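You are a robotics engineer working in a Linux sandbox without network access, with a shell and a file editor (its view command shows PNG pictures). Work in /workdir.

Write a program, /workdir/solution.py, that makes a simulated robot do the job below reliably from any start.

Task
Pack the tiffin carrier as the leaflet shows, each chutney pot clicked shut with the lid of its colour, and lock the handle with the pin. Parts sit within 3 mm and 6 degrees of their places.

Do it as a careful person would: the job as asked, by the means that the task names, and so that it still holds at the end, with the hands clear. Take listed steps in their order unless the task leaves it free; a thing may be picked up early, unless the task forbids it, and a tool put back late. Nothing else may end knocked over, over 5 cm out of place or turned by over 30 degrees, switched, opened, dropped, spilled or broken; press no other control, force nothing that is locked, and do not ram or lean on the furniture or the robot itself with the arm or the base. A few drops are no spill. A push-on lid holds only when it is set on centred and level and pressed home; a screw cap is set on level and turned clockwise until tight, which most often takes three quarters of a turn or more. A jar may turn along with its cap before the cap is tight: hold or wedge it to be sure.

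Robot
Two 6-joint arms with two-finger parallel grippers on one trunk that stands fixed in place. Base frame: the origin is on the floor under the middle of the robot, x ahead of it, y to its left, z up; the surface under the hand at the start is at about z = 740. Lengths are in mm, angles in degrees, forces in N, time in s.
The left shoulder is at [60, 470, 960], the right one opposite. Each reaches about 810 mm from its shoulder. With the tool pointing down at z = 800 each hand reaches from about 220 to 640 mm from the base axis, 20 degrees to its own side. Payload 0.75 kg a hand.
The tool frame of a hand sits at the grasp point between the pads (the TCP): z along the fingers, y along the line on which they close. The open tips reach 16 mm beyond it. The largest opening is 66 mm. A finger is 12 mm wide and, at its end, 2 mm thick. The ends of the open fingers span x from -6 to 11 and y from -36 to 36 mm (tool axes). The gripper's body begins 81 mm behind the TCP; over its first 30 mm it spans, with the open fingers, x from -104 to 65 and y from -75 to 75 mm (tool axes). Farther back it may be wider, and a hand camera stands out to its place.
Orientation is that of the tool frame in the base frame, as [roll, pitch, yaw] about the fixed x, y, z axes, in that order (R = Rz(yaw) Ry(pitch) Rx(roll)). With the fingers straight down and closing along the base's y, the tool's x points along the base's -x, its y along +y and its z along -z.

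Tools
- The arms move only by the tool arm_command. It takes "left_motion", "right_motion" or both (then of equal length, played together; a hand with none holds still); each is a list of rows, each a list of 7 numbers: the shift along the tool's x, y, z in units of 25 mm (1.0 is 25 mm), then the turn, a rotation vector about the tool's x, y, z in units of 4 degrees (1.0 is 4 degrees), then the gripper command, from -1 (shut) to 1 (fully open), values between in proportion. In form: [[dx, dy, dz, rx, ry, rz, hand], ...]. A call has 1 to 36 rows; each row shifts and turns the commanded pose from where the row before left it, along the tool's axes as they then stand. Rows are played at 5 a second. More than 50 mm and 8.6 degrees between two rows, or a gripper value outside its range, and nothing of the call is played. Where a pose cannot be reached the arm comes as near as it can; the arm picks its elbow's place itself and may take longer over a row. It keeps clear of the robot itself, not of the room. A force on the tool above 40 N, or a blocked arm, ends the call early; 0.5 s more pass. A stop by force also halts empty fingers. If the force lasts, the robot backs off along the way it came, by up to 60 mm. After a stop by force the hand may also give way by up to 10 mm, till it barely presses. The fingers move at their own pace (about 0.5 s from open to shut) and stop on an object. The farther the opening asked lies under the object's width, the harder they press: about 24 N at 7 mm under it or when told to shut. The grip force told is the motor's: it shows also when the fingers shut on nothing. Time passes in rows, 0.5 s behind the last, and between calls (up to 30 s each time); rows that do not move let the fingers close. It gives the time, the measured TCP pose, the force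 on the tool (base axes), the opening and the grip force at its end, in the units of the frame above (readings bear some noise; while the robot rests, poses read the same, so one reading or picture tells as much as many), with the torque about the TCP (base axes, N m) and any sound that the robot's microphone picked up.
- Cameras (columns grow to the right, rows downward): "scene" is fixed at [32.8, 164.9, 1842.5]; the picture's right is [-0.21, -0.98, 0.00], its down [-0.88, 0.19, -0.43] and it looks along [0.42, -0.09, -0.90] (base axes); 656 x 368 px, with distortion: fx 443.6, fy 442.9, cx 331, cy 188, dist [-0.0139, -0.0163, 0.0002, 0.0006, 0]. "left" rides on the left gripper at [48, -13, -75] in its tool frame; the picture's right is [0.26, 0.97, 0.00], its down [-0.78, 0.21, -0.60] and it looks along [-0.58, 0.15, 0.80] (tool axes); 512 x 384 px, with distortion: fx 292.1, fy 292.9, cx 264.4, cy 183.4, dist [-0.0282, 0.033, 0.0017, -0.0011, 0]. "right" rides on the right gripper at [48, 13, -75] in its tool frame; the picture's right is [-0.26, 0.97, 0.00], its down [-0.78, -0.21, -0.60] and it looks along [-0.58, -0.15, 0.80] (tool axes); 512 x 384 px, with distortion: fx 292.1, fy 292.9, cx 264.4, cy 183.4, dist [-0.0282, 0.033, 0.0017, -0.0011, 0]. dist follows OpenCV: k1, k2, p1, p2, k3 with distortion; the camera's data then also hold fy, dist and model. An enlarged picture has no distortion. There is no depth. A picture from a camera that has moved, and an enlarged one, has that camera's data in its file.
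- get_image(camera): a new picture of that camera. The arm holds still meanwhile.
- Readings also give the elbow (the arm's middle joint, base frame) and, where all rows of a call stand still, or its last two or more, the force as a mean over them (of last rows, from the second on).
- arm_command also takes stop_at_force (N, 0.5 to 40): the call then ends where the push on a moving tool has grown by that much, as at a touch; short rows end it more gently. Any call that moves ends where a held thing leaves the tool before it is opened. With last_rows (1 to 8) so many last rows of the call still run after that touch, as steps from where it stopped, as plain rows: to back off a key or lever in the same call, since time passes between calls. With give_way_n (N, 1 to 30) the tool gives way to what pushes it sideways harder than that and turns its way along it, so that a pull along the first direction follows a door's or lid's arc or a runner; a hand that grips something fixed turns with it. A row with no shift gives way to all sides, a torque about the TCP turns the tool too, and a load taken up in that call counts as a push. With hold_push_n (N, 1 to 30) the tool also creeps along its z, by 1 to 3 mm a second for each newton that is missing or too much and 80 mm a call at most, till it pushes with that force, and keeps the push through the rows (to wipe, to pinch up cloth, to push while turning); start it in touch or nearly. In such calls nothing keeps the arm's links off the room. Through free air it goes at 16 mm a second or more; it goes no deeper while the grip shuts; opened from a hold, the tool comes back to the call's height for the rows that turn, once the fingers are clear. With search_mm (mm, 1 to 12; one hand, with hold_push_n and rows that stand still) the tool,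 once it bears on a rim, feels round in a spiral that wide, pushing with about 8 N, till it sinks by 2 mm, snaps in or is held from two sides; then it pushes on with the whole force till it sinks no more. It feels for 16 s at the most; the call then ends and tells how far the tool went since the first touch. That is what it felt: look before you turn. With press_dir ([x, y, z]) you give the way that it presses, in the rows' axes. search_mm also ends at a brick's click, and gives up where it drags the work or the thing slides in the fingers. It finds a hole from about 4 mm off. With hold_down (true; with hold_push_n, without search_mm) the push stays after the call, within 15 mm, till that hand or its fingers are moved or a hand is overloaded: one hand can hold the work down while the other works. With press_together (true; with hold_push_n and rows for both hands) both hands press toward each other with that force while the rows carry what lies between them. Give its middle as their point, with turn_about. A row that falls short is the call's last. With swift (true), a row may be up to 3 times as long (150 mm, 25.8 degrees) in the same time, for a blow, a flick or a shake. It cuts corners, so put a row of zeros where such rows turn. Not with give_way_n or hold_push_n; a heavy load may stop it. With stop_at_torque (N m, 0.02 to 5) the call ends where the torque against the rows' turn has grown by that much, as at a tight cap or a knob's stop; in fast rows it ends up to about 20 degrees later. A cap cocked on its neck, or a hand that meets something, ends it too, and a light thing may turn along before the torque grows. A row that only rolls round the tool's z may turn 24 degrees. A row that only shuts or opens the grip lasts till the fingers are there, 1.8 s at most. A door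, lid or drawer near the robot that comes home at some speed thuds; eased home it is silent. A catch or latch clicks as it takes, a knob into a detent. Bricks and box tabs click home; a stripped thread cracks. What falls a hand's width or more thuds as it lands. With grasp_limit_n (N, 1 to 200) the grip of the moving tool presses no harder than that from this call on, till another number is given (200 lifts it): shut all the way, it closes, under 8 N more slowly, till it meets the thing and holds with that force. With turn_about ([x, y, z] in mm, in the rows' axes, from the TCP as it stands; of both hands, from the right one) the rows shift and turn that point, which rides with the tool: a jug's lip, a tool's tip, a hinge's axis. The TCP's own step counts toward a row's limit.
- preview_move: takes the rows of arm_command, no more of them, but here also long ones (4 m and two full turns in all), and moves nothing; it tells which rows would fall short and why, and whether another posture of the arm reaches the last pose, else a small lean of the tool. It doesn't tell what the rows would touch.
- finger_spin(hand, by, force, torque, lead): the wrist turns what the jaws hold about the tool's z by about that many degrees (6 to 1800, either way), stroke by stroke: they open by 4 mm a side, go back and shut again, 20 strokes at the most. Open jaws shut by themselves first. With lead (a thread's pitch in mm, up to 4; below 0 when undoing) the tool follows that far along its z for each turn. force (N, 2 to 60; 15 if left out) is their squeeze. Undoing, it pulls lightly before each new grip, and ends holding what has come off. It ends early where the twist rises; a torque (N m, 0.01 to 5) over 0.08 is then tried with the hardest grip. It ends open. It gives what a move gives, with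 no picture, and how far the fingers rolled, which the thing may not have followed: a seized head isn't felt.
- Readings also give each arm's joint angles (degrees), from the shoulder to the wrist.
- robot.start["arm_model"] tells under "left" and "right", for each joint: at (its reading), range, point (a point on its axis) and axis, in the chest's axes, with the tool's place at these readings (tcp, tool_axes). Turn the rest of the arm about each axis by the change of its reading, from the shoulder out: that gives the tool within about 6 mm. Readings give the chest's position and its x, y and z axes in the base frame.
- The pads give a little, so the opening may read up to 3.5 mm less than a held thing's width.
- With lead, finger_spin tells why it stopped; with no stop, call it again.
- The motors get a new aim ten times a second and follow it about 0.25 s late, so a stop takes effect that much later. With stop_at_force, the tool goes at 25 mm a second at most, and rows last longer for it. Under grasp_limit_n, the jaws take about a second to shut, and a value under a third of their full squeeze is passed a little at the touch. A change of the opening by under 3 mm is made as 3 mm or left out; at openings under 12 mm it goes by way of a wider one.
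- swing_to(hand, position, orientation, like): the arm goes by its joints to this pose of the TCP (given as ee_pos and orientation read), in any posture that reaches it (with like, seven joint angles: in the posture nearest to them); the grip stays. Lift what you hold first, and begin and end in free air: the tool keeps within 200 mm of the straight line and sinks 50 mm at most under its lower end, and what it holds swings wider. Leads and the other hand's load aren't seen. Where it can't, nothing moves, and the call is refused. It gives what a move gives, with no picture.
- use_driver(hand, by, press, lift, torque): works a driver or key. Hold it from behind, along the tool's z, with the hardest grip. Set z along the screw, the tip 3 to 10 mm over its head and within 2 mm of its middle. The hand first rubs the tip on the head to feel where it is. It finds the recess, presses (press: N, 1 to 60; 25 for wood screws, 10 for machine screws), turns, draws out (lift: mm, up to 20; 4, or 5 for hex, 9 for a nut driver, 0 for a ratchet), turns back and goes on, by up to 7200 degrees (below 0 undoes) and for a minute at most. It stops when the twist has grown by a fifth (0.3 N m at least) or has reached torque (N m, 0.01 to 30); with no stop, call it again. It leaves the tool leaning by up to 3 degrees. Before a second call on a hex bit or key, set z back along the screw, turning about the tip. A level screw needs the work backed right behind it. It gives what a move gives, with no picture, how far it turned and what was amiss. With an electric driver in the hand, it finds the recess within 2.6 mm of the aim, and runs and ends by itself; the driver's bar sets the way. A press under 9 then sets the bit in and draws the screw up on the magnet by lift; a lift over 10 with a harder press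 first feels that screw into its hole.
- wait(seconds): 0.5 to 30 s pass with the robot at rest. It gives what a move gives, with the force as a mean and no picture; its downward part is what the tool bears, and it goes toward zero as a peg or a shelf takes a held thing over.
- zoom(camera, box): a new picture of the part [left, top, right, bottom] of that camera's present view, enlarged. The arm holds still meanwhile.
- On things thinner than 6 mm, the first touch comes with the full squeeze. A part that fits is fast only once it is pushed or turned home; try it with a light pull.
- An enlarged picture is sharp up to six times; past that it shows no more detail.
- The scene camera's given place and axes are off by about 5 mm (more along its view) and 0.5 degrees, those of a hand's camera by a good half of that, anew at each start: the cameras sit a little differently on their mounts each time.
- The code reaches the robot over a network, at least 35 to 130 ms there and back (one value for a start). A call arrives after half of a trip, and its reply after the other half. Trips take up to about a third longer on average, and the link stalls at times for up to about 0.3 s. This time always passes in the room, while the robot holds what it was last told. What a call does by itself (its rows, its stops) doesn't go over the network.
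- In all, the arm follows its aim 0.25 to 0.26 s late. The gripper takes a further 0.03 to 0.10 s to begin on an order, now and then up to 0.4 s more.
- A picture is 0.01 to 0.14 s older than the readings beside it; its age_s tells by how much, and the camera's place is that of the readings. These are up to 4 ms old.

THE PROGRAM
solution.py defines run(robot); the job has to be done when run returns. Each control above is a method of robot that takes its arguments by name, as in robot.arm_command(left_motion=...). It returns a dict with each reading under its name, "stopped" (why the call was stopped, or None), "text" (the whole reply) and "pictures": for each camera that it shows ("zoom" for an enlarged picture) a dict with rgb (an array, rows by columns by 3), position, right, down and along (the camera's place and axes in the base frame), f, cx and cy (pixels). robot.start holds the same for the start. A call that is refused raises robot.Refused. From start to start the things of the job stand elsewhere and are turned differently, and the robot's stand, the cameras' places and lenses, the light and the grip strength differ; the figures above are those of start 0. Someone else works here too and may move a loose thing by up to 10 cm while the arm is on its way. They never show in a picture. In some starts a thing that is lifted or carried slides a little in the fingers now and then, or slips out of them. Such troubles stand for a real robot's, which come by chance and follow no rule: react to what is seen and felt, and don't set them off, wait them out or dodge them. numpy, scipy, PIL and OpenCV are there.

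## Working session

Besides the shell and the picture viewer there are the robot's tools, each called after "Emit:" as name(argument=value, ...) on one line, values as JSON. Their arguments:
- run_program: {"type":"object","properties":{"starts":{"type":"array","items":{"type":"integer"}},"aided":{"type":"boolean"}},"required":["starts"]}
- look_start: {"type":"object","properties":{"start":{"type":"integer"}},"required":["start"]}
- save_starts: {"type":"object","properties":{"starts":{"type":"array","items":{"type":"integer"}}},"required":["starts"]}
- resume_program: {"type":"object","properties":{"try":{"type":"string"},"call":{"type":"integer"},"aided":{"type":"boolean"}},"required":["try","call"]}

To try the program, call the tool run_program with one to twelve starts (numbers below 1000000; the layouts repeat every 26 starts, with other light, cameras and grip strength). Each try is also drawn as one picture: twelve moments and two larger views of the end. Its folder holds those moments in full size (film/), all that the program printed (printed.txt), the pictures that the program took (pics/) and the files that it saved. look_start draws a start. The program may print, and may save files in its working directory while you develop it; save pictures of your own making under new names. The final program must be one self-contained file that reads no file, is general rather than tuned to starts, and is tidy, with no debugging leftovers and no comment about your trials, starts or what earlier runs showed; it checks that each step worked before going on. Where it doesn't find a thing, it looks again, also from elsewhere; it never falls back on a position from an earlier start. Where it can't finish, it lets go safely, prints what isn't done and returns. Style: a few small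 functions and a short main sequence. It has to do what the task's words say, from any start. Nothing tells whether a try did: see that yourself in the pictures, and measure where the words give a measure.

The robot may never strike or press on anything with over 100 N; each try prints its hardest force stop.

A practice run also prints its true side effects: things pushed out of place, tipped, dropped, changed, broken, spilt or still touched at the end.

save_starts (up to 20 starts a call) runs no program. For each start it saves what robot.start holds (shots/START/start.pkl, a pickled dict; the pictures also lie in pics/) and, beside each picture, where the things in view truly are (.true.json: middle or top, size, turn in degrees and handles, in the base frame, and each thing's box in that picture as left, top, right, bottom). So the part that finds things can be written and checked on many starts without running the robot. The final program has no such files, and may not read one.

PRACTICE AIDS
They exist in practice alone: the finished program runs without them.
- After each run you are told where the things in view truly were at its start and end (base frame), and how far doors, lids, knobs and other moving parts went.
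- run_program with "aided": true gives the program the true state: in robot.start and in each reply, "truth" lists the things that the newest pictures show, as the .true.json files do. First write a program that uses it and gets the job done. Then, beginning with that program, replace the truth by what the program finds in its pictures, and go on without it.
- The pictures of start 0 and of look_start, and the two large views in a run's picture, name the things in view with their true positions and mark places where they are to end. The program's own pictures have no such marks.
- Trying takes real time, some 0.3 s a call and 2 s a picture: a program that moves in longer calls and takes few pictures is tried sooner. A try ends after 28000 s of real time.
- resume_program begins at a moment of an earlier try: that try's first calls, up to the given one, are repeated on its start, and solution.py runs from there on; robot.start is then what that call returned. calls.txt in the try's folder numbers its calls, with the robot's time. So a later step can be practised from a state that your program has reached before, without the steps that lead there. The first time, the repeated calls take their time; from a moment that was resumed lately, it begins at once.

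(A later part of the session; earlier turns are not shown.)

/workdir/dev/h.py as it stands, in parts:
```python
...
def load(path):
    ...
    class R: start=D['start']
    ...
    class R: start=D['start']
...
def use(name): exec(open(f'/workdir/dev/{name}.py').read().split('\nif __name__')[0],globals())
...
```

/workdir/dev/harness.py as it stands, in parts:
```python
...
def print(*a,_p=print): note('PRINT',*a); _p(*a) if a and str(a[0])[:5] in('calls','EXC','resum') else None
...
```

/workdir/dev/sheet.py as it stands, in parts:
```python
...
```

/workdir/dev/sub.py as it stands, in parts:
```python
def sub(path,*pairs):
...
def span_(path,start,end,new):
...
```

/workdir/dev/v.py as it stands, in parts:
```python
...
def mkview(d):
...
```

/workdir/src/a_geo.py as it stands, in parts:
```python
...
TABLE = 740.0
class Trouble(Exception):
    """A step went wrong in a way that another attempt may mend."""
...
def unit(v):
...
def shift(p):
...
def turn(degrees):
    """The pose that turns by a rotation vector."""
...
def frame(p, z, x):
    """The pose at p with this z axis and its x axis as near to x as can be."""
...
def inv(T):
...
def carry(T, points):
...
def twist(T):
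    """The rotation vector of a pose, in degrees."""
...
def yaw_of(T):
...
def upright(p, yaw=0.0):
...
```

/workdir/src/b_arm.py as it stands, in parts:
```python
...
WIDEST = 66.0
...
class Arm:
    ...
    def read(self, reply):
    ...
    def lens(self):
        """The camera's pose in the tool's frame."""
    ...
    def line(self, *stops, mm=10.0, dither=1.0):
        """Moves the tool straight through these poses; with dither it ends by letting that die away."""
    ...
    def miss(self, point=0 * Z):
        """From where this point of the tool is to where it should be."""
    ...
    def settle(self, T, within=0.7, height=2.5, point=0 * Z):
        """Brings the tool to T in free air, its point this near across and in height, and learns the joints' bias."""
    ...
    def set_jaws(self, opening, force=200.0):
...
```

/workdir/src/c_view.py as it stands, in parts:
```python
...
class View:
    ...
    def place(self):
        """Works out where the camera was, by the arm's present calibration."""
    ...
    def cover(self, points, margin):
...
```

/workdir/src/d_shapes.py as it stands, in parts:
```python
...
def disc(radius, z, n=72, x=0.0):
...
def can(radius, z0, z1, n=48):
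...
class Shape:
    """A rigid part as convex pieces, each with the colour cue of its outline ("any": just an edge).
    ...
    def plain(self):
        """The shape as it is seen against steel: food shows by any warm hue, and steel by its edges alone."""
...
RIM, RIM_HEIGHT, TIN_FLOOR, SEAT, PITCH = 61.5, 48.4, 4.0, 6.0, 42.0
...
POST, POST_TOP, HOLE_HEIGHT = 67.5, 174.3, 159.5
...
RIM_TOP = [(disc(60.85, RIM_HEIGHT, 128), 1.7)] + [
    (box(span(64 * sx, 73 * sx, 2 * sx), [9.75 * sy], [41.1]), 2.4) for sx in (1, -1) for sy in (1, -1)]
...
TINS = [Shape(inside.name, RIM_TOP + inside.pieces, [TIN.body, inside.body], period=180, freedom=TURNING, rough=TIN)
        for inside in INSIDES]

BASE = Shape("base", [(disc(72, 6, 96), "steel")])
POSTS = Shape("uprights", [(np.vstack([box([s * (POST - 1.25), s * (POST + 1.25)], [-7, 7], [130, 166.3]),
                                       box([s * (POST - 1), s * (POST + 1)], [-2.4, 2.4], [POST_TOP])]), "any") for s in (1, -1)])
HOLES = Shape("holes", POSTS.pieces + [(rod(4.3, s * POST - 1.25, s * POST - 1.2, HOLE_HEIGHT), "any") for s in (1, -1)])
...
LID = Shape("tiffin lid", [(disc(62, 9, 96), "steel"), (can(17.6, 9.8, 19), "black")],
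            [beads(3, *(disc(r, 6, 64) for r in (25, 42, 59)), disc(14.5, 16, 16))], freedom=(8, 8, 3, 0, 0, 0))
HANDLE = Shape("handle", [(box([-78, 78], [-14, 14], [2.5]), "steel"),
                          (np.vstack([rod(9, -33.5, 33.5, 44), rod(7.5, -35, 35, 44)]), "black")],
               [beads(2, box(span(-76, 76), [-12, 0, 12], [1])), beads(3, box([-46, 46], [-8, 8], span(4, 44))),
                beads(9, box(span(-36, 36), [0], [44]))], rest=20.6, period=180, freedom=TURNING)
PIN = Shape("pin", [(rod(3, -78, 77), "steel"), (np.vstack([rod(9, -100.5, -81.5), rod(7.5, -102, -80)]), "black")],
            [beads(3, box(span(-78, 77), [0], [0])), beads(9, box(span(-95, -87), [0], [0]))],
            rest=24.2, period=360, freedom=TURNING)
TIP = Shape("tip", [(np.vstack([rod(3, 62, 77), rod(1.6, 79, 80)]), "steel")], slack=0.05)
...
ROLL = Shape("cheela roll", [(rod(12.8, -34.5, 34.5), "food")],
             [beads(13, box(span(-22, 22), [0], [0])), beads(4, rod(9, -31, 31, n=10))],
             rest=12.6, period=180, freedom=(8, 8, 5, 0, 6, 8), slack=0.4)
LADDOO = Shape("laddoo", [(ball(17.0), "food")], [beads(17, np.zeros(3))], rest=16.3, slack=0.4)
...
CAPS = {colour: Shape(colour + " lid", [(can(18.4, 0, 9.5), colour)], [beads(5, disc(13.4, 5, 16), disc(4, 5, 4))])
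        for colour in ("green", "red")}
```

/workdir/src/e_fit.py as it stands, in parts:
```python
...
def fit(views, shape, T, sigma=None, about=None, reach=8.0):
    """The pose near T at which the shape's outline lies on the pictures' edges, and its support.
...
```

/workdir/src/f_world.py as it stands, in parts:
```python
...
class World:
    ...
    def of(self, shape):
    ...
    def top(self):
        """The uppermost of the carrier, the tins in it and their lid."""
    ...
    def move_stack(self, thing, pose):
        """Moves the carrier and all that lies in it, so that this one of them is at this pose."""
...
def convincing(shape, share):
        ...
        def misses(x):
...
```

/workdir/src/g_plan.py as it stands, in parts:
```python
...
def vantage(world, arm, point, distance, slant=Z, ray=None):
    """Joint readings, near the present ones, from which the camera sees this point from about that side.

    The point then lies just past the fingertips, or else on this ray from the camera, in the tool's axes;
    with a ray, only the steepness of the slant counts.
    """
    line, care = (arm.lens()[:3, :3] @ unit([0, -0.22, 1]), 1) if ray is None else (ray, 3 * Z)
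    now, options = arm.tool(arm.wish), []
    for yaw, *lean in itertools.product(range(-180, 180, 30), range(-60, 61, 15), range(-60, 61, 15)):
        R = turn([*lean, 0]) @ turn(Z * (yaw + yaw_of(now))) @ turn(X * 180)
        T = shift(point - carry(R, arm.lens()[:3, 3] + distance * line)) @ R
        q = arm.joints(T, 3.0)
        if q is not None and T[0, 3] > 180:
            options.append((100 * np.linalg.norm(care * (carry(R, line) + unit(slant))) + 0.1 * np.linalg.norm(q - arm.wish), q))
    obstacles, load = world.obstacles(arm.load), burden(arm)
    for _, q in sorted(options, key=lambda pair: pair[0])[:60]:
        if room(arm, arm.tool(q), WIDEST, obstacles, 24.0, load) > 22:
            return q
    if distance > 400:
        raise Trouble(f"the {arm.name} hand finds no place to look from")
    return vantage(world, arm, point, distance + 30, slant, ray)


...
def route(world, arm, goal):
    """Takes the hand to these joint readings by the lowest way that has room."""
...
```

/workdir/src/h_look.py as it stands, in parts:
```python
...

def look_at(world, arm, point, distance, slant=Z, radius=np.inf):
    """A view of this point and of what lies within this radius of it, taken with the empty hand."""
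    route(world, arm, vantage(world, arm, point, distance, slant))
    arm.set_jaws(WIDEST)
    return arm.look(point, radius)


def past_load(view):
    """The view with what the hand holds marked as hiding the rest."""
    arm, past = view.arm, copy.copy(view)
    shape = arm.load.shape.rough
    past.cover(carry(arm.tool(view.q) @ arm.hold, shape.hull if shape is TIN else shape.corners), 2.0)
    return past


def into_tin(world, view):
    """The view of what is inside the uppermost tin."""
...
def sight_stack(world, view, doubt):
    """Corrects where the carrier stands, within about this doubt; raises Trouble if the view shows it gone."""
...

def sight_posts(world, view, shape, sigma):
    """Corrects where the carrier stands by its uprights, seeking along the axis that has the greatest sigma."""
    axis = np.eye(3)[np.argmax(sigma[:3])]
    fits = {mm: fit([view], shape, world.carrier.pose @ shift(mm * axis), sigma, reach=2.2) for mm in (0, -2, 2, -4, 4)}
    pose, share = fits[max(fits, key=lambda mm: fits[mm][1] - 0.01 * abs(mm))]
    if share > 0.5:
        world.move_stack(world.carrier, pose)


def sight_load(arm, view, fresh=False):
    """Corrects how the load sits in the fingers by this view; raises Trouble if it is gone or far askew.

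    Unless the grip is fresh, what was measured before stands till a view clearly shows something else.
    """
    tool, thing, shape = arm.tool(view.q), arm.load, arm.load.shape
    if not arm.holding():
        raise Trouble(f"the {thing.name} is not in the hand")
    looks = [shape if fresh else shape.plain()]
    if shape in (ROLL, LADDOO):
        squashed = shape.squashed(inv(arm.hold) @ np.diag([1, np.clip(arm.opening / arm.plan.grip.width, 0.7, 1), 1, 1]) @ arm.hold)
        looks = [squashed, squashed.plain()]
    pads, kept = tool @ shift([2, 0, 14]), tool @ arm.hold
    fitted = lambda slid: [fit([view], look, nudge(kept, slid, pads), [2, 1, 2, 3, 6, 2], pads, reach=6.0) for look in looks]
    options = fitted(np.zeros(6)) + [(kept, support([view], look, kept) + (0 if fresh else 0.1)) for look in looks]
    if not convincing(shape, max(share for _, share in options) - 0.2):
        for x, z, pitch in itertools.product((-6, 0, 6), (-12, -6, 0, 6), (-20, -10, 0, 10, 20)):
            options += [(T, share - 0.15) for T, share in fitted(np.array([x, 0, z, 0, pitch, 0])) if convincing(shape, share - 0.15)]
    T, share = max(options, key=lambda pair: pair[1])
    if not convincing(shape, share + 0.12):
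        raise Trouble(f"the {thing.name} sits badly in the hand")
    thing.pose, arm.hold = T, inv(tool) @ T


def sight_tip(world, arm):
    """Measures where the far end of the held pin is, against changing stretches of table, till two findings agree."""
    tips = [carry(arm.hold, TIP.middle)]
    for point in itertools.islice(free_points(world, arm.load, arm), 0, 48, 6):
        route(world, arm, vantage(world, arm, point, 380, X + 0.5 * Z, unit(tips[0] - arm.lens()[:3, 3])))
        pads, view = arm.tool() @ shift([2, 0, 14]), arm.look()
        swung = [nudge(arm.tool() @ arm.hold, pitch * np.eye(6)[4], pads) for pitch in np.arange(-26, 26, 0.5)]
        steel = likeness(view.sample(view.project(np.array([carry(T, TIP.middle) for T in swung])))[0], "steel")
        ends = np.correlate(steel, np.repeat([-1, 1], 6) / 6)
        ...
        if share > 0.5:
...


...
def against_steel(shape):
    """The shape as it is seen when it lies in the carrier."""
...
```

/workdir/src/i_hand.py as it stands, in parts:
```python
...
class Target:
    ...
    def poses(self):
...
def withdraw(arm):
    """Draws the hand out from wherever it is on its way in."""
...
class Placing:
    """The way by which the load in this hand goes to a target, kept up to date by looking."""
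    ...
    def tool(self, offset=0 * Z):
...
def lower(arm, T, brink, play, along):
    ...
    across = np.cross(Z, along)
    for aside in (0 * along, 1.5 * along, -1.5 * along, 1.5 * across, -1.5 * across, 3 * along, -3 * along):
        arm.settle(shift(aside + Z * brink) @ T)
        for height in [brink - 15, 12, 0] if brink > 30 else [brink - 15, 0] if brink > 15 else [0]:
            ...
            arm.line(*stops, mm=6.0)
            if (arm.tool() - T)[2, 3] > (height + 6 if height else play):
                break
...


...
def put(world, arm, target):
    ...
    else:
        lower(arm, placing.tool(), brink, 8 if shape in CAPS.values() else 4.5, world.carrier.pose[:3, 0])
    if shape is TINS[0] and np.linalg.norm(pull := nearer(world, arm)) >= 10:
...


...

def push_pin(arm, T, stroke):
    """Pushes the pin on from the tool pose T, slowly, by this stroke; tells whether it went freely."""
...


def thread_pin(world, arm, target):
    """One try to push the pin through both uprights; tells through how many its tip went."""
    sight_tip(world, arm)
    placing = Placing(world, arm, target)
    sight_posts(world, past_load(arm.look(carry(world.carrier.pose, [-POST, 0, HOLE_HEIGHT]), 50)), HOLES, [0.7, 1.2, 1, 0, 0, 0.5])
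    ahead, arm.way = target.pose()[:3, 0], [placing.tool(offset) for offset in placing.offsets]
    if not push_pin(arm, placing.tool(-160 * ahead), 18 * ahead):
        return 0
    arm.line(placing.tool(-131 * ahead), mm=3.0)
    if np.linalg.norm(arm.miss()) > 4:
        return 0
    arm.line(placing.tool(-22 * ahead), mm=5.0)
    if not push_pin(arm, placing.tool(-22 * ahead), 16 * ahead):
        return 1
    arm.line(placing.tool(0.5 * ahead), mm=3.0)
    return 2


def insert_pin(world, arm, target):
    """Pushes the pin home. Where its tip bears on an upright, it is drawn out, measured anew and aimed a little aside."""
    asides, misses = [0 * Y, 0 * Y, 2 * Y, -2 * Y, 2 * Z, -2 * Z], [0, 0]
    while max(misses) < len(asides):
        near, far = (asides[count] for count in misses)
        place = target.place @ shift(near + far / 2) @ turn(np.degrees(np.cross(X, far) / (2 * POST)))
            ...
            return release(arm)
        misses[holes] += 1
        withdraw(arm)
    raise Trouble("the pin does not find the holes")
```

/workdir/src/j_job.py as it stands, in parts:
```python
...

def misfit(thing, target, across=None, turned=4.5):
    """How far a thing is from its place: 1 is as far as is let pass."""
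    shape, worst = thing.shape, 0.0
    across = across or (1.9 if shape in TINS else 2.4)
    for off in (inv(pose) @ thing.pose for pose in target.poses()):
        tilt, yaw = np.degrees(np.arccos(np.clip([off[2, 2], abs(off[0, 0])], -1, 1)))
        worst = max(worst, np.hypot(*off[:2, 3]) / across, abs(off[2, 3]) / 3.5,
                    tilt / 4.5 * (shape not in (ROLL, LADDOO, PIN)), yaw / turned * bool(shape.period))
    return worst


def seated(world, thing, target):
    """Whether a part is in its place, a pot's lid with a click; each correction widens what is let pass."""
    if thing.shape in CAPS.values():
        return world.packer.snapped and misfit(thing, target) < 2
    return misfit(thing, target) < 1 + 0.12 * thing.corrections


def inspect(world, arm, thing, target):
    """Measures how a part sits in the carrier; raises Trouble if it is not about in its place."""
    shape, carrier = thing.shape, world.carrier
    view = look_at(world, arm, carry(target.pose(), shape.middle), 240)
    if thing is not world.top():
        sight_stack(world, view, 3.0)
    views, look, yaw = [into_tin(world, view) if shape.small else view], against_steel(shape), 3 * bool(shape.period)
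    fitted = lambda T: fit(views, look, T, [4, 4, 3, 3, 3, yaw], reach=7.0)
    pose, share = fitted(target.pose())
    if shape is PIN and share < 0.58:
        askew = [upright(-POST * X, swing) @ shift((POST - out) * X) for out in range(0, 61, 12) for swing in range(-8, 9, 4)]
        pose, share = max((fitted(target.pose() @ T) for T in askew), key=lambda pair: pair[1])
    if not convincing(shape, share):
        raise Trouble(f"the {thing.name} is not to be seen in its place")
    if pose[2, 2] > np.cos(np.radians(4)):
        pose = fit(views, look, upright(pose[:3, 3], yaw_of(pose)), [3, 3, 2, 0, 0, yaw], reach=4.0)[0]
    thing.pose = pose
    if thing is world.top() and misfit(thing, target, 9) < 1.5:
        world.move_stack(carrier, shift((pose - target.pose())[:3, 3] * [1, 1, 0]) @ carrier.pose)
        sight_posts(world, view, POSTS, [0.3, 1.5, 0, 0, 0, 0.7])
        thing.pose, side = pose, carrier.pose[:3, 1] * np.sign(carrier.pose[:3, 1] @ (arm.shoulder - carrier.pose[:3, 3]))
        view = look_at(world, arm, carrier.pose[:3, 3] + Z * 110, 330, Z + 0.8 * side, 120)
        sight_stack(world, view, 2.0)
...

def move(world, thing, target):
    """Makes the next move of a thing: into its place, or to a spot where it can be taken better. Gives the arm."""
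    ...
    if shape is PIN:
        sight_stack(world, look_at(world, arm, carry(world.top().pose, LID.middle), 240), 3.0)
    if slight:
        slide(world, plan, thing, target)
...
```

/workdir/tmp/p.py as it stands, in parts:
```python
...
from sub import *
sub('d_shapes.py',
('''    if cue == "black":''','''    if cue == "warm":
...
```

```bash
cd /workdir && python3 - <<'E'
import pickle,numpy as np
np.set_printoptions(suppress=True,precision=1,linewidth=200)
exec(open('/workdir/dev/h.py').read())
D=pickle.load(open('tmp/insp.pkl','rb')); R=np.load('tmp/R.npy')
print(np.bincount(R[:,9].astype(int)))
for o,r in zip(D,R):
    if r[9]>0 or r[10]>0.7 or r[12]>1.0: print(o['run'],o['n'],o['name'],o['truth'],'tilt',r[9],'side',r[10].round(1),'top',r[12].round(1),'dz',(o['Ttop1']-o['Cprior'])[2,3].round(1),'xerr',r[2].round(1))
E
```

```text
[91  0  2  1  2  1  1]
025_start1 103 ribbed tin [-1. -0. 30.] tilt 0.0 side 0.3 top 1.6 dz 0.8 xerr 0.6
025_start1 693 quartered tin [ -0.   1. 114.] tilt 0.0 side 0.2 top 2.7 dz -0.1 xerr -0.3
025_start10 104 ribbed tin [ 1.  1. 30.] tilt 0.0 side 0.1 top 1.3 dz 0.5 xerr -0.9
025_start10 127 ribbed tin [ 0. -0. 30.] tilt 0.0 side 0.2 top 1.3 dz 0.0 xerr -0.7
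025_start10 642 quartered tin [  1.  -1. 114.] tilt 0.0 side 0.2 top 3.1 dz 0.8 xerr -1.0
025_start11 784 quartered tin [  3.   0. 114.] tilt 0.0 side 0.3 top 2.8 dz -0.0 xerr -2.7
025_start11 1026 tiffin lid [  4.   0. 142.] tilt 0.0 side 3.2 top 0.9 dz -0.7 xerr -0.5
025_start11 1051 tiffin lid [  1.   0. 142.] tilt 0.0 side 4.2 top 0.4 dz 0.6 xerr -0.1
025_start12 105 ribbed tin [ 1.  1. 30.] tilt 0.0 side 0.5 top 1.3 dz 0.2 xerr 0.3
025_start12 127 ribbed tin [-1.  0. 30.] tilt 0.0 side 0.4 top 1.1 dz 0.4 xerr 1.1
025_start12 1031 tiffin lid [  2.   1. 141.] tilt 0.0 side 3.2 top 0.9 dz -0.8 xerr 0.2
025_start3 105 ribbed tin [ 0.  0. 30.] tilt 0.0 side 0.4 top 1.4 dz 0.9 xerr 0.2
025_start3 1052 quartered tin [  2.  -0. 114.] tilt 0.0 side 0.2 top 2.2 dz -0.2 xerr -1.8
025_start3 1352 tiffin lid [  1.  -2. 144.] tilt 2.0 side 1.9 top 1.2 dz 1.8 xerr -0.3
025_start4 106 ribbed tin [ 1.  1. 30.] tilt 0.0 side 0.5 top 1.1 dz 0.6 xerr -0.2
025_start4 131 ribbed tin [ 1. -0. 30.] tilt 0.0 side 0.8 top 0.7 dz 0.4 xerr -0.8
025_start4 1223 tiffin lid [  3.   2. 141.] tilt 0.0 side 2.4 top 0.7 dz -0.3 xerr -0.1
025_start4 1251 tiffin lid [ -0.  -1. 141.] tilt 0.0 side 4.1 top 0.5 dz -0.6 xerr -0.3
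025_start5 124 ribbed tin [ 1.  0. 30.] tilt 0.0 side 0.3 top 1.2 dz 0.6 xerr -0.1
025_start5 710 quartered tin [  4.   0. 114.] tilt 0.0 side 0.0 top 2.5 dz 0.0 xerr -2.9
025_start6 103 ribbed tin [ 1.  1. 30.] tilt 0.0 side 0.2 top 1.3 dz 0.7 xerr 0.2
026_start11 103 ribbed tin [ 1.  0. 30.] tilt 0.0 side 0.1 top 1.3 dz 0.6 xerr -0.5
026_start5 104 ribbed tin [ 0.  0. 30.] tilt 0.0 side 0.3 top 1.2 dz 0.5 xerr 0.1
026_start5 316 quartered tin [ 1. -1. 72.] tilt 0.0 side 0.1 top 2.0 dz -0.1 xerr 0.2
027_start31 126 ribbed tin [ 1.  0. 30.] tilt 0.0 side 0.1 top 1.2 dz 0.5 xerr -0.6
027_start31 264 quartered tin [ 2.  0. 72.] tilt 0.0 side 0.2 top 2.3 dz -0.0 xerr -0.2
027_start31 285 quartered tin [-0.  1. 72.] tilt 0.0 side 0.0 top 2.4 dz 0.9 xerr -0.2
027_start37 105 ribbed tin [ 0.  0. 30.] tilt 0.0 side 0.3 top 1.3 dz 0.3 xerr 0.2
027_start37 262 quartered tin [ 1.  1. 72.] tilt 0.0 side 0.1 top 2.8 dz 1.1 xerr 0.5
027_start37 283 quartered tin [ 1.  0. 72.] tilt 0.0 side 0.1 top 2.9 dz 1.2 xerr 0.1
028_start26 105 ribbed tin [-0.  1. 30.] tilt 0.0 side 0.5 top 2.2 dz -0.2 xerr 0.5
028_start26 174 quartered tin [  3.   1. 114.] tilt 0.0 side 0.1 top 3.7 dz 0.0 xerr -0.1
028_start26 260 tiffin lid [ -0.   1. 141.] tilt 0.0 side 3.6 top 0.7 dz -0.3 xerr -0.2
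028_start28 224 tiffin lid [  1.   2. 141.] tilt 0.0 side 2.9 top 0.6 dz -1.1 xerr 0.2
028_start30 107 ribbed tin [ 1.  1. 30.] tilt 0.0 side 0.5 top 1.1 dz -0.0 xerr -0.3
028_start30 271 tiffin lid [  2.  -1. 141.] tilt 0.0 side 4.7 top 0.5 dz 0.5 xerr -0.4
028_start33 103 ribbed tin [ 0.  0. 30.] tilt 0.0 side 0.1 top 1.2 dz 1.0 xerr -0.1
028_start33 176 quartered tin [ -1.  -1. 114.] tilt 0.0 side 0.1 top 2.5 dz 0.4 xerr -0.2
028_start33 204 quartered tin [  3.  -1. 114.] tilt 0.0 side 0.1 top 2.2 dz 0.9 xerr -1.0
028_start33 227 quartered tin [  0.   1. 114.] tilt 0.0 side 0.2 top 1.9 dz 1.0 xerr -0.2
028_start33 289 tiffin lid [  2.  -2. 144.] tilt 5.0 side 5.4 top 4.2 dz 1.3 xerr -0.2
028_start33 310 tiffin lid [  3.  -5. 144.] tilt 6.0 side 4.5 top 1.1 dz 3.4 xerr -1.2
028_start33 332 tiffin lid [ -0.   0. 144.] tilt 4.0 side 4.3 top 3.3 dz -1.5 xerr -0.8
028_start35 102 ribbed tin [-1.  1. 30.] tilt 0.0 side 0.2 top 1.0 dz 0.8 xerr 0.5
028_start38 103 ribbed tin [ 0.  1. 30.] tilt 0.0 side 0.3 top 1.8 dz 0.4 xerr 0.6
028_start38 140 three-well tin [ 2.  1. 74.] tilt 2.0 side 2.3 top 2.1 dz 2.2 xerr 0.0
028_start38 168 three-well tin [ 3.  1. 74.] tilt 3.0 side 2.7 top 3.1 dz 1.2 xerr 0.2
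028_start38 208 quartered tin [  3.   1. 114.] tilt 0.0 side 0.4 top 1.1 dz -1.6 xerr -0.0
028_start38 242 tiffin lid [  4.   2. 142.] tilt 0.0 side 2.9 top 0.5 dz -2.9 xerr -1.4
028_start57 177 quartered tin [  2.   1. 114.] tilt 0.0 side 0.3 top 3.2 dz -0.5 xerr -0.9
028_start63 220 quartered tin [  1.   0. 116.] tilt 4.0 side 3.5 top 5.7 dz 2.3 xerr -3.4
028_start63 291 tiffin lid [  1.   0. 142.] tilt 0.0 side 0.7 top 0.7 dz -1.4 xerr 0.2
028_start63 312 tiffin lid [  1.  -1. 141.] tilt 0.0 side 3.5 top 0.6 dz 0.2 xerr 0.3
028_start63 365 tiffin lid [  2.  -1. 142.] tilt 0.0 side 3.4 top 0.6 dz 0.8 xerr -0.6
```

```bash
cd /workdir && cat > dev/t70.py <<'E'
exec(open('/workdir/dev/h.py').read()); use('v')
D=pickle.load(open('/workdir/tmp/insp.pkl','rb')); SH={s.name:s for s in TINS+[LID]}; R={}
def add(k,v): R.setdefault(k,[]).append(v)
tl=lambda T:np.degrees(np.arccos(min(1,T[2,2])))
RM=Shape('rim',RIM_TOP); RO=Shape('rim',RIM_TOP+[(disc(RIM+0.2,RIM_HEIGHT,96),'any')])
for o in D:
    v=mkview(o['side']); u=mkview(o['top']); sh=SH[o['name']]; T0=o['Tside']; C=upright([*T0[:2,3],TABLE],yaw_of(o['C'])); yaw=2*bool(sh.period)
    if sh is LID: continue
    T0=upright(T0[:3,3],yaw_of(T0))
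    sg=np.sign(C[:3,1]@(v.eye-C[:3,3])); h=T0[2,3]-TABLE
    past=copy.copy(v); past.cover(carry(C,can(60,10,h+(9 if sh is LID else 48))),1.0)
    B,sb=fit([past],BASE,C,[4,4,0.3,0,0,0],reach=7.0)
    add('h',h); add('tilt',o['tilt']); add('truth',o['truth'][:2]); add('old',o['seen']-o['truth'][:2])
    err=lambda B,T:((inv(B)@T)[:2,3]-o['truth'][:2])*[1,sg]
    for nm,s in (('full',sh),('rim',RM),('rimo',RO)):
        T,x=fit([v],s,T0,[2,2,0.5,0,0,yaw],reach=3.0); add(nm,err(B,T)); add(nm+' s',x)
        add(nm+' side',tl(fit([v],s,T,[3,3,2,3,3,yaw],reach=3.0)[0]))
        add(nm+' top',tl(fit([u],s,upright(o['Ttop'][:3,3],yaw_of(o['Ttop'])),[3,3,2,3,3,yaw],reach=4.0)[0]))
R={k:np.array(v) for k,v in R.items()}; ok=R['tilt']<1
for k in ('full','rim','rimo'):
    e=R[k]; print(k,e[ok].mean(0),e[ok].std(0),np.sort(abs(e[ok,0]))[-5:],np.sort(R[k+' s'])[:4])
    for lo in (0,40,80):
        m=(R['h']>lo)&(R['h']<lo+40)&ok; print('    ',lo,m.sum(),e[m].mean(0),e[m].std(0))
    for w in (' side',' top'): print('   ',w,np.sort(R[k+w][ok])[-6:],R[k+w][~ok],R['tilt'][~ok])
E
python3 dev/t70.py
```

```text
full [-0.11  1.38] [0.47 0.53] [0.88 0.89 0.92 0.98 1.25] [0.36 0.56 0.59 0.61]
     0 23 [-0.1   1.04] [0.42 0.46]
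     40 24 [-0.12  1.44] [0.43 0.34]
     80 21 [-0.13  1.67] [0.55 0.59]
     side [0.46 0.49 0.5  0.51 0.54 0.74] [2.29 2.66 3.27] [2 3 4]
     top [2.56 2.61 3.01 3.02 3.19 3.35] [2.16 2.97 5.92] [2 3 4]
rim [-0.1   1.36] [0.48 0.53] [0.88 0.93 0.94 1.   1.25] [0.18 0.57 0.57 0.59]
     0 23 [-0.1   1.03] [0.43 0.46]
     40 24 [-0.11  1.4 ] [0.44 0.34]
     80 21 [-0.09  1.67] [0.57 0.59]
     side [0.46 0.46 0.51 0.58 0.6  0.97] [2.04 2.52 3.11] [2 3 4]
     top [1.16 1.18 1.36 1.37 1.75 1.85] [0.43 1.42 3.66] [2 3 4]
rimo [-0.11  1.41] [0.48 0.55] [0.89 0.91 0.96 0.99 1.19] [0.18 0.49 0.57 0.58]
     0 23 [-0.11  1.06] [0.43 0.45]
     40 24 [-0.11  1.45] [0.44 0.34]
     80 21 [-0.1   1.76] [0.56 0.61]
     side [0.6  0.61 0.63 0.64 0.69 0.88] [1.97 2.56 3.04] [2 3 4]
     top [1.3  1.3  1.39 1.58 1.6  1.62] [1.07 2.05 4.06] [2 3 4]
```

```bash
cd /workdir && python3 - <<'E'
import glob,re,collections,numpy as np
R=collections.defaultdict(list)
for d in sorted(glob.glob('runs/02[5-8]_*')):
    last=None
    for l in open(d+'/notes.txt'):
        m=re.search(r'lower calls (\d+) \[(.*?)\]',l)
        if m: last=(int(m[1]),[float(x) for x in m[2].split()])
        m=re.search(r'SEEN (.*?) \[.*in carrier \[.*?\] \[(.*)\]',l)
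        if m and last:
            t=re.findall(r'\(\[(.*?)\], (.*?), (\d+)\)',m[2]); 
            if t: R[m[1]].append((last[1][2],int(t[0][2]),d[5:]))
            last=None
for k,v in R.items(): print(k,'ok',sorted(x[0] for x in v if x[1]==0),'bad',[x for x in v if x[1]])
E
```

```text
ribbed tin ok [-1.0, -0.9, -0.8, -0.8, -0.7, -0.5, -0.4, 0.0, 0.0, 0.1, 0.4, 0.4, 0.5, 0.6, 0.9, 1.1, 1.1, 1.9, 3.3] bad []
three-well tin ok [-2.3, -1.8, -1.4, -1.4, -1.3, -1.1, -1.0, -0.9, -0.9, -0.4, 0.0, 0.2, 0.4, 2.4] bad [(-1.3, 2, '028_start38')]
green pot ok [-0.7, -0.7, -0.6, -0.4, -0.3, -0.3, 0.5, 0.5, 0.6, 0.6, 1.2, 2.1, 3.2, 3.9] bad []
red pot ok [-0.5, -0.4, -0.2, 0.4, 0.6, 0.7, 0.9] bad []
green lid ok [-1.0, -0.8, -0.6, -0.0, 0.3, 0.5, 0.7, 0.8, 0.8, 0.9, 1.2, 1.3, 1.7, 5.1] bad []
red lid ok [0.1, 0.1, 0.9, 1.0, 1.2, 1.2, 1.4] bad []
quartered tin ok [-3.1, -2.8, -1.8, -1.5, -1.2, -1.0, -0.9, -0.8, -0.7, -0.7, -0.7, -0.6, -0.6, -0.5, -0.5, -0.4, 0.0, 1.1] bad [(1.7, 4, '028_start63')]
tiffin lid ok [-2.3, -2.0, -1.7, -1.5, -1.3, -1.1, -1.1, -1.1, -1.1, -1.0, -0.7, -0.6, -0.2] bad [(1.1, 2, '025_start3'), (3.8, 5, '028_start33')]
handle ok [-3.4, -3.0, -2.8, -2.7, -2.6, -2.5, -2.0, -1.5, -1.4, -0.7, -0.7, -0.2, 0.7] bad [(-2.2, 4, '028_start33'), (1.8, 4, '028_start33')]
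```

```bash
cd /workdir && ls start0/pics shots/0 shots/0/pics; python3 - <<'E'
import json
d=json.load(open('/workdir/shots/0/pics/000_scene.true.json'))
for t in (d if isinstance(d,list) else d.get('things',d)): print(t)
print(open('/workdir/start0/pics/000_scene.json').read()[:1500])
E
```

```text
shots/0:
pics
start.pkl

shots/0/pics:
000_left.json
000_left.png
000_left.true.json
000_right.json
000_right.png
000_right.true.json
000_scene.json
000_scene.png
000_scene.true.json

start0/pics:
000_left.json
000_left.png
000_right.json
000_right.png
000_scene.json
000_scene.png
{'name': 'tiffin carrier', 'centre': [545.0, 80.0, 827.0], 'size': [144.0, 144.0, 174.0], 'yaw': -90.0, 'tilt': 0, 'foot_top_z': [740.0, 914.0], 'box': [297, 152, 353, 206]}
{'name': 'ribbed tin', 'centre': [397.0, 255.0, 764.0], 'size': [150.0, 123.0, 48.0], 'yaw': 171.0, 'tilt': 0, 'foot_top_z': [740.0, 788.0], 'box': [256, 233, 295, 277]}
{'name': 'three well tin', 'centre': [407.0, 454.0, 764.0], 'size': [150.0, 123.0, 48.0], 'yaw': -120.0, 'tilt': 0, 'foot_top_z': [740.0, 788.0], 'box': [160, 234, 218, 286]}
{'name': 'quartered tin', 'centre': [625.0, 411.0, 764.0], 'size': [150.0, 123.0, 48.0], 'yaw': -175.0, 'tilt': 0, 'foot_top_z': [740.0, 788.0], 'box': [175, 155, 226, 205]}
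{'name': 'cheela roll', 'centre': [712.0, -301.0, 753.0], 'size': [69.0, 26.0, 25.0], 'yaw': -41.0, 'tilt': 0, 'foot_top_z': [740.0, 765.0], 'box': [432, 102, 450, 124]}
{'name': 'cheela roll', 'centre': [521.0, -383.0, 753.0], 'size': [69.0, 26.0, 25.0], 'yaw': 14.0, 'tilt': 0, 'foot_top_z': [740.0, 765.0]}
{'name': 'cheela roll', 'centre': [503.0, -182.0, 761.0], 'size': [69.0, 26.0, 25.0], 'yaw': -91.0, 'tilt': 0, 'foot_top_z': [748.0, 773.0], 'box': [410, 176, 431, 188]}
{'name': 'laddoo', 'centre': [385.0, -310.0, 764.0], 'size': [34.0, 34.0, 33.0], 'yaw': -90.0, 'tilt': 0, 'foot_top_z': [748.0, 781.0], 'box': [476, 205, 490, 218]}
{'name': 'laddoo', 'centre': [330.0, -128.0, 756.0], 'size': [34.0, 34.0, 33.0], 'yaw': -4.0, 'tilt': 0, 'foot_top_z': [740.0, 773.0], 'box': [415, 238, 429, 252]}
{'name': 'laddoo', 'centre': [555.0, -310.0, 764.0], 'size': [34.0, 34.0, 33.0], 'yaw': -90.0, 'tilt': 0, 'foot_top_z': [748.0, 781.0]}
{'name': 'laddoo', 'centre': [562.0, -226.0, 764.0], 'size': [34.0, 34.0, 33.0], 'yaw': -90.0, 'tilt': 0, 'foot_top_z': [748.0, 781.0], 'box': [426, 153, 438, 164]}
{'name': 'green chutney pot', 'centre': [493.0, -45.0, 753.0], 'size': [32.0, 32.0, 27.0], 'yaw': 96.0, 'tilt': 0, 'foot_top_z': [740.0, 767.0], 'box': [369, 187, 382, 202]}
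{'name': 'red chutney pot', 'centre': [408.0, -68.0, 753.0], 'size': [32.0, 32.0, 27.0], 'yaw': 149.0, 'tilt': 0, 'foot_top_z': [740.0, 767.0], 'box': [385, 214, 398, 229]}
{'name': 'green chutney pot', 'centre': [317.0, -278.0, 753.0], 'size': [32.0, 32.0, 27.0], 'yaw': 2.0, 'tilt': 0, 'foot_top_z': [740.0, 767.0], 'box': [472, 231, 487, 246]}
{'name': 'tiffin lid', 'centre': [562.0, 246.0, 749.0], 'size': [124.0, 124.0, 19.0], 'yaw': -87.0, 'tilt': 0, 'foot_top_z': [740.0, 759.0], 'box': [242, 173, 286, 214]}
{'name': 'carrying handle', 'centre': [410.0, 59.0, 786.0], 'size': [156.0, 28.0, 53.0], 'yaw': -90.0, 'tilt': 0, 'foot_top_z': [760.0, 813.0], 'box': [314, 218, 375, 241]}
{"position": [32.8, 164.9, 1842.5], "right": [-0.2073, -0.9783, 0.0], "down": [-0.8839, 0.1873, -0.4285], "along": [0.4192, -0.0888, -0.9035], "f": 443.6, "cx": 331.0, "cy": 188.0, "fy": 442.9, "dist": [-0.0139, -0.0163, 0.0002, 0.0006, 0], "model": "radial", "age_s": 0.04}
```

View /workdir/start0/pics/000_scene.png

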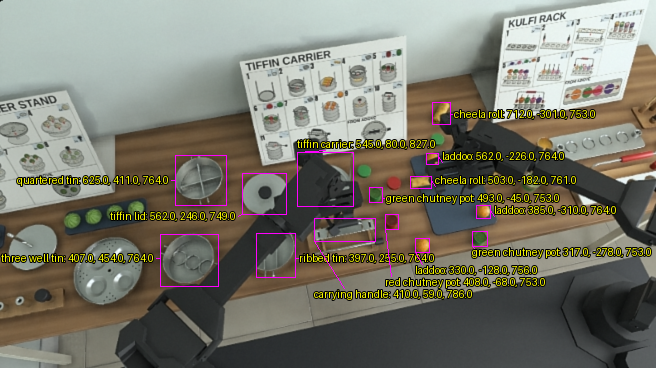

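```bash
cd /workdir && mkdir -p bak/v10 && cp src/*.py bak/v10/ && cat dev/sub.py && grep -h "SEEN handle" runs/02[5-8]_*/notes.txt | cut -c1-170 && grep -h "SEEN pin" runs/02[5-8]_*/notes.txt | cut -c1-170
```

```text
def sub(path,*pairs):
    p='/workdir/src/'+path; s=open(p).read()
    for a,b in pairs:
        assert s.count(a)==1,(s.count(a),a); s=s.replace(a,b)
    open(p,'w').write(s)
def span_(path,start,end,new):
    p='/workdir/src/'+path; s=open(p).read(); a=s.index(start); b=s.index(end,a+1) if end else len(s)
    open(p,'w').write(s[:a]+new+s[b:])
[966] SEEN handle [-0.   1.2  0.3] [-0.3 -1.2  0.3] 0.82 misfit 0.50 in carrier [0.  1.2] [([1.0, 1.0, 177.0], 0.0, 0)]
[904] SEEN handle [ 0.7 -0.8 -0. ] [-0.6 -1.1 -0.4] 0.89 misfit 0.44 in carrier [ 0.7 -0.8] [([1.0, 0.0, 177.0], 0.0, 0)]
[1082] SEEN handle [ 1.6  0.5 -2.5] [-0.5 -1.8  0.3] 0.79 misfit 0.72 in carrier [1.7 0.2] [([1.0, 1.0, 177.0], 0.0, 0)]
[1062] SEEN handle [-0.1 -0.1 -3.3] [-0.   1.4 -0.4] 0.78 misfit 0.95 in carrier [-0.1 -0.1] [([0.0, 0.0, 177.0], 0.0, 0)]
[1411] SEEN handle [0.3 1.4 0.3] [-0.1 -1.2  0.2] 0.81 misfit 0.59 in carrier [0.3 1.3] [([1.0, 1.0, 177.0], 0.0, 0)]
[1293] SEEN handle [-0.1 -0.5  0.4] [-0.2 -1.   0.1] 0.92 misfit 0.22 in carrier [-0.1 -0.6] [([1.0, -0.0, 177.0], 0.0, 0)]
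[1064] SEEN handle [0.5 0.6 0.2] [-0.3 -1.1 -0.2] 0.90 misfit 0.34 in carrier [0.5 0.5] [([1.0, 0.0, 177.0], 0.0, 0)]
[291] SEEN handle [-0.3  0.4 -2. ] [ 0.   0.  -0.2] 0.79 misfit 0.58 in carrier [-0.3  0.4] [([0.0, 0.0, 177.0], 0.0, 0)]
[256] SEEN handle [ 0.1 -0.2 -1.4] [0. 0. 0.] 0.89 misfit 0.40 in carrier [ 0.1 -0.2] [([0.0, 0.0, 177.0], 0.0, 0)]
[300] SEEN handle [ 0.4  0.5 -2.4] [ 0.  0. -0.] 0.84 misfit 0.67 in carrier [0.4 0.5] [([1.0, 1.0, 177.0], 0.0, 0)]
[362] SEEN handle [-2.4  1.6 -3.8] [ 0.  0. -1.] 0.84 misfit 1.18 in carrier [-2.4  1.6] [([-1.0, 2.0, 180.0], 0.0, 4)]
[401] SEEN handle [-2.8  1.4 -2.3] [ 0.   0.  -0.8] 0.85 misfit 1.32 in carrier [-2.8  1.4] [([-2.0, 2.0, 180.0], 0.0, 4)]
[421] SEEN handle [-3.9  0.2 -2.7] [ 0.   0.  -0.6] 0.89 misfit 1.64 in carrier [-3.9  0.2] [([-1.0, 0.0, 180.0], 0.0, 4)]
[443] SEEN handle [-5.5 -0.1 -2.5] [ 0.   0.  -0.2] 0.89 misfit 2.28 in carrier [-5.5 -0.1] [([-1.0, 0.0, 180.0], 0.0, 4)]
[470] SEEN handle [-7.5  0.4 -1.8] [ 0.   0.  -0.6] 0.91 misfit 3.13 in carrier [-7.5  0.4] [([-2.0, 0.0, 179.0], 0.0, 4)]
[497] SEEN handle [-7.5  0.5 -2.7] [ 0.   0.  -0.3] 0.90 misfit 3.11 in carrier [-7.5  0.5] [([-1.0, 0.0, 179.0], 0.0, 4)]
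[523] SEEN handle [-7.2  1.2 -2.9] [ 0.   0.  -0.6] 0.89 misfit 3.03 in carrier [-7.2  1.2] [([-1.0, 0.0, 179.0], 0.0, 4)]
[550] SEEN handle [-5.1  1.8 -4.6] [ 0.   0.  -0.8] 0.77 misfit 2.26 in carrier [-5.1  1.8] [([-2.0, 1.0, 179.0], 0.0, 4)]
[605] SEEN handle [ 1.3  2.6 -3.3] [ 0.   0.  -0.5] 0.73 misfit 1.21 in carrier [1.3 2.6] [([-2.0, 2.0, 179.0], 0.0, 4)]
[240] SEEN handle [ 0.2  0.5 -1.3] [ 0.   0.  -0.2] 0.92 misfit 0.38 in carrier [0.2 0.5] [([1.0, 1.0, 177.0], 0.0, 0)]
[274] SEEN handle [-0.3  0.6 -1.5] [ 0.  0. -0.] 0.89 misfit 0.43 in carrier [-0.3  0.6] [([1.0, 1.0, 177.0], 0.0, 0)]
[402] SEEN handle [ 0.9  1.4 -3.5] [0.  0.  1.2] 0.80 misfit 0.99 in carrier [1.  1.4] [([1.0, 1.0, 177.0], 0.0, 0)]
[1013] SEEN pin [ 1.9 -0.4 -1. ] [ 0.1 -0.6  0.4] 0.86 misfit 0.80 in carrier [ 2.9 -0.5] []
[1007] SEEN pin [ 1.  -0.5 -1. ] [-0.  -1.6  0.7] 0.66 misfit 0.48 in carrier [ 2.  -0.5] []
[1138] SEEN pin [0. 0. 0.] [0. 0. 0.] 0.26 misfit 0.00 in carrier [ 1.1 -0.3] []
[1113] SEEN pin [ 1.1  0.2 -1.1] [-0.  -0.8 -0.5] 0.75 misfit 0.45 in carrier [2.1 0.1] []
[1462] SEEN pin [ 1.8 -0.6 -0.8] [-0.  -0.8  0. ] 0.78 misfit 0.81 in carrier [ 2.8 -0.7] []
[1368] SEEN pin [ 1.8 -0.7 -1. ] [ 0.1 -0.6  0.3] 0.90 misfit 0.81 in carrier [ 2.8 -0.8] []
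[1117] SEEN pin [-0.  0.  0.] [0. 0. 0.] 0.30 misfit 0.00 in carrier [ 1.  -0.1] []
[590] SEEN pin [-1.7  1.4 -0.5] [ 0.  0. -1.] 0.46 misfit 0.91 in carrier [-1.7  1.4] []
[554] SEEN pin [-60.3  -0.5   0.3] [0.  0.  8.6] 0.32 misfit 25.13 in carrier [-60.3  -0.5] []
[419] SEEN pin [3.  1.1 0.3] [0. 0. 1.] 0.71 misfit 1.34 in carrier [3.  1.1] []
[425] SEEN pin [ 3.1 -0.1 -0.3] [0.  0.  0.8] 0.60 misfit 1.29 in carrier [ 3.1 -0.1] []
[511] SEEN pin [ 0.   0.5 -1.5] [0.  0.  0.2] 0.88 misfit 0.42 in carrier [0.  0.4] []
```

```bash
cd /workdir && cat > /tmp/ed.py <<'E'
import sys; sys.path.insert(0,'/workdir/dev')
from sub import sub,span_
sub('d_shapes.py',('''BASE = Shape("base", [(disc(72, 6, 96), "steel")])
''','''BASE = Shape("base", [(disc(72, 6, 96), "steel")])
BASE_ASLANT = Shape("base", [(disc(72, 7.4, 96), "steel")])
'''))
sub('g_plan.py',('''    if distance > 400:
        raise Trouble(f"the {arm.name} hand finds no place to look from")
    return vantage(world, arm, point, distance + 30, slant, ray)
''','''    return None if distance > 400 else vantage(world, arm, point, distance + 30, slant, ray)
'''),('''from which the camera sees this point from about that side.
''','''from which the camera sees this point from about that side, or None.
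'''))
span_('h_look.py','def look_at(','def past_load','''def look_at(world, arm, point, distance, slant=Z, radius=np.inf):
    """A view of this point and of what lies within this radius of it."""
    if (q := vantage(world, arm, point, distance, slant)) is None:
        raise Trouble(f"the {arm.name} hand finds no place to look from")
    route(world, arm, q)
    if not arm.load:
        arm.set_jaws(WIDEST)
    return arm.look(point, radius)


''')
span_('h_look.py','def sight_posts(','def sight_load','''def sight_posts(world, view, shape, sigma, starts=(np.eye(4),)):
    """Corrects where the carrier stands by its uprights, seeking from these poses in its own frame."""
    fits = [fit([view], shape, world.carrier.pose @ start, sigma, reach=2.2) for start in starts]
    pose, share = max(fits, key=lambda pair: pair[1] - 0.01 * np.linalg.norm((pair[0] - world.carrier.pose)[:3, 3]))
    if share > 0.5:
        world.move_stack(world.carrier, pose)


def sight_seat(world, arm, thing):
    """Looks from the side at the uppermost tin or lid. Gives its offset from the carrier's base, and its tilt."""
    carrier, shape = world.carrier.pose, thing.shape
    side, yaw = carrier[:3, 1] * np.sign(carrier[:3, 1] @ (arm.shoulder - carrier[:3, 3])), 2 * bool(shape.period)
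    view = look_at(world, arm, carrier[:3, 3] + Z * 95, 330, Z + 0.8 * side, 130)
    level = upright([*thing.pose[:2, 3], thing.pose[2, 3]], yaw_of(thing.pose))
    for reach in (6.0, 3.0):
        level = fit([view], shape, level, [3, 3, 0.5, 0, 0, yaw], reach=reach)[0]
    tilted = fit([view], shape, level, [3, 3, 2, 3, 3, yaw], reach=3.0)[0]
    beneath = upright([*level[:2, 3], carrier[2, 3]], yaw_of(carrier))
    view.cover(carry(beneath, can(60, 10, (level - beneath)[2, 3] + shape.pieces[0][0][0, 2])), 1.0)
    base, share = fit([view], BASE_ASLANT, beneath, [4, 4, 0.3, 0, 0, 0], reach=7.0)
    return (level - base)[:3, 3] * [1, 1, 0] if share > 0.6 else None, twist(inv(level) @ tilted) * [1, 1, 0]


def sight_closed(world, arm):
    """Corrects from above where the closed carrier stands by its lid, and how it is turned by its handle."""
    view, handle = look_at(world, arm, carry(world.top().pose, LID.middle), 240), world.of(HANDLE)[0]
    view = past_load(view) if arm.load else view
    sight_stack(world, view, 4.0)
    fits = [fit([view], HANDLE.plain(), handle.pose @ turn(Z * yaw), [1.5, 1.5, 2, 0, 0, 3], reach=5.0) for yaw in range(-12, 13, 3)]
    pose, share = max(fits, key=lambda pair: pair[1])
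    if share > 0.6:
        turned = (yaw_of(pose) - yaw_of(world.carrier.pose) + 90) % 180 - 90
        world.move_stack(world.carrier, world.carrier.pose @ turn(Z * turned))


''')
sub('h_look.py',('''        route(world, arm, vantage(world, arm, point, 380, X + 0.5 * Z, unit(tips[0] - arm.lens()[:3, 3])))
''','''        if (q := vantage(world, arm, point, 380, X + 0.5 * Z, unit(tips[0] - arm.lens()[:3, 3]))) is None:
            continue
        route(world, arm, q)
'''),('level = upright([*thing.pose[:2, 3], thing.pose[2, 3]], yaw_of(thing.pose))','level = thing.pose'))
span_('i_hand.py','def push_pin(','def insert_pin','''def thread_pin(world, arm, target):
    """One try to push the pin through both uprights; tells through how many its tip went.

    Between the uprights the hand gives way sideways, so that the pin does not lever the carrier round.
    """
    sight_tip(world, arm)
    placing = Placing(world, arm, target)
    view = past_load(arm.look(carry(world.carrier.pose, [-POST, 0, HOLE_HEIGHT]), 50))
    starts = [upright(Y * y, yaw) for y in range(-4, 5, 2) for yaw in (-1.2, 0, 1.2)]
    sight_posts(world, view, HOLES, [0.7, 1.2, 1, 0, 0, 0.7], starts)
    (ahead, across), aside = target.pose()[:3, :2].T, 0 * Z
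    arm.settle(placing.tool(-157 * ahead), 0.7, 0.7, carry(arm.hold, TIP.middle))
    for out, mm in ((144, 1.5), (131, 3), (90, 4), (50, 4), (21, 4), (21, 4), (9, 1.5), (1, 1.5)):
        arm.way = [placing.tool(offset + aside) for offset in placing.offsets]
        arm.line(placing.tool(aside - out * ahead), mm=mm)
        if mm < 4 and arm.miss() @ ahead > 3:
            return int(out < 100)
        if mm == 4 and abs(arm.miss() @ across) > 0.8:
            aside = aside - across * (arm.miss() @ across)
    return 2


''')
sub('i_hand.py',('''        misses[holes] += 1
        withdraw(arm)
''','''        misses[holes] += 1
        withdraw(arm)
        sight_closed(world, arm)
'''),('''    for aside in (0 * along, 1.5 * along, -1.5 * along, 1.5 * across, -1.5 * across, 3 * along, -3 * along):
''','''    for tries, aside in enumerate((0 * along, 1.5 * along, -1.5 * along, 1.5 * across, -1.5 * across, 3 * along, -3 * along)):
'''),('(height + 6 if height else play):','(height + 6 if height else play + 0.4 * tries):'),
('8 if shape in CAPS.values() else 4.5,','8 if shape in CAPS.values() else 0.6 if shape is LID else 4.5,'))
span_('j_job.py','def misfit(','def move(','''def misfit(thing, target, across=None, turned=4.5):
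    """How far a thing is from its place: 1 is as far as is let pass."""
    shape, worst = thing.shape, 0.0
    across = across or (2.4 if shape.small or shape is HANDLE else 1.9)
    tilted = np.inf if shape in (ROLL, LADDOO, PIN) else 1.5 if shape in (LID, *TINS) else 4.5
    for off in (inv(pose) @ thing.pose for pose in target.poses()):
        tilt, yaw = np.degrees(np.arccos(np.clip([off[2, 2], abs(off[0, 0])], -1, 1)))
        worst = max(worst, np.hypot(*off[:2, 3]) / across, off[2, 3] / 3.5, tilt / tilted, yaw / turned * bool(shape.period))
    return worst


def seated(world, thing, target):
    """Whether a part is in its place, a pot's lid with a click; each correction widens what is let pass."""
    if thing.shape in CAPS.values():
        return world.packer.snapped and misfit(thing, target) < 2
    return misfit(thing, target) < 1 + 0.12 * thing.corrections


def inspect(world, arm, thing, target):
    """Measures how a part sits in the carrier; raises Trouble if it is not about in its place."""
    shape, carrier = thing.shape, world.carrier
    view = look_at(world, arm, carry(target.pose(), shape.middle), 240)
    if thing is not world.top():
        sight_stack(world, view, 3.0)
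    views, look, yaw = [into_tin(world, view) if shape.small else view], against_steel(shape), 3 * bool(shape.period)
    fitted = lambda T: fit(views, look, T, [4, 4, 3, 3, 3, yaw], reach=7.0)
    pose, share = fitted(target.pose())
    if shape is PIN and share < 0.58:
        askew = [upright(-POST * X, swing) @ shift((POST - out) * X) for out in range(0, 61, 12) for swing in range(-8, 9, 4)]
        pose, share = max((fitted(target.pose() @ T) for T in askew), key=lambda pair: pair[1])
    if not convincing(shape, share):
        raise Trouble(f"the {thing.name} is not to be seen in its place")
    if pose[2, 2] > np.cos(np.radians(1.5 if shape is LID else 8 if shape in TINS else 4)):
        pose = fit(views, look, upright(pose[:3, 3], yaw_of(pose)), [3, 3, 2, 0, 0, yaw], reach=4.0)[0]
    thing.pose = pose
    if thing is world.top() and abs((pose - target.pose())[2, 3]) < 8:
        thing.pose = upright([*pose[:2, 3], target.pose()[2, 3]], yaw_of(pose))
        offset, tilt = sight_seat(world, arm, thing)
        if offset is not None:
            world.move_stack(carrier, shift((pose - carrier.pose)[:3, 3] * [1, 1, 0] - offset) @ carrier.pose)
        sight_posts(world, view, POSTS, [0.1, 0.1, 0, 0, 0, 0.7])
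        thing.pose = pose if shape is LID else pose @ turn(tilt)


''')
sub('j_job.py',('''        sight_stack(world, look_at(world, arm, carry(world.top().pose, LID.middle), 240), 3.0)
''','''        sight_closed(world, arm)
'''))
E
python3 /tmp/ed.py && grep -n "sight_posts\|vantage(" src/*.py
```

```text
src/g_plan.py:244:def vantage(world, arm, point, distance, slant=Z, ray=None):
src/g_plan.py:262:    return None if distance > 400 else vantage(world, arm, point, distance + 30, slant, ray)
src/h_look.py:39:    if (q := vantage(world, arm, point, distance, slant)) is None:
src/h_look.py:83:def sight_posts(world, view, shape, sigma, starts=(np.eye(4),)):
src/h_look.py:146:        if (q := vantage(world, arm, point, 380, X + 0.5 * Z, unit(tips[0] - arm.lens()[:3, 3]))) is None:
src/i_hand.py:223:    sight_posts(world, view, HOLES, [0.7, 1.2, 1, 0, 0, 0.7], starts)
src/j_job.py:65:        sight_posts(world, view, POSTS, [0.1, 0.1, 0, 0, 0, 0.7])
```

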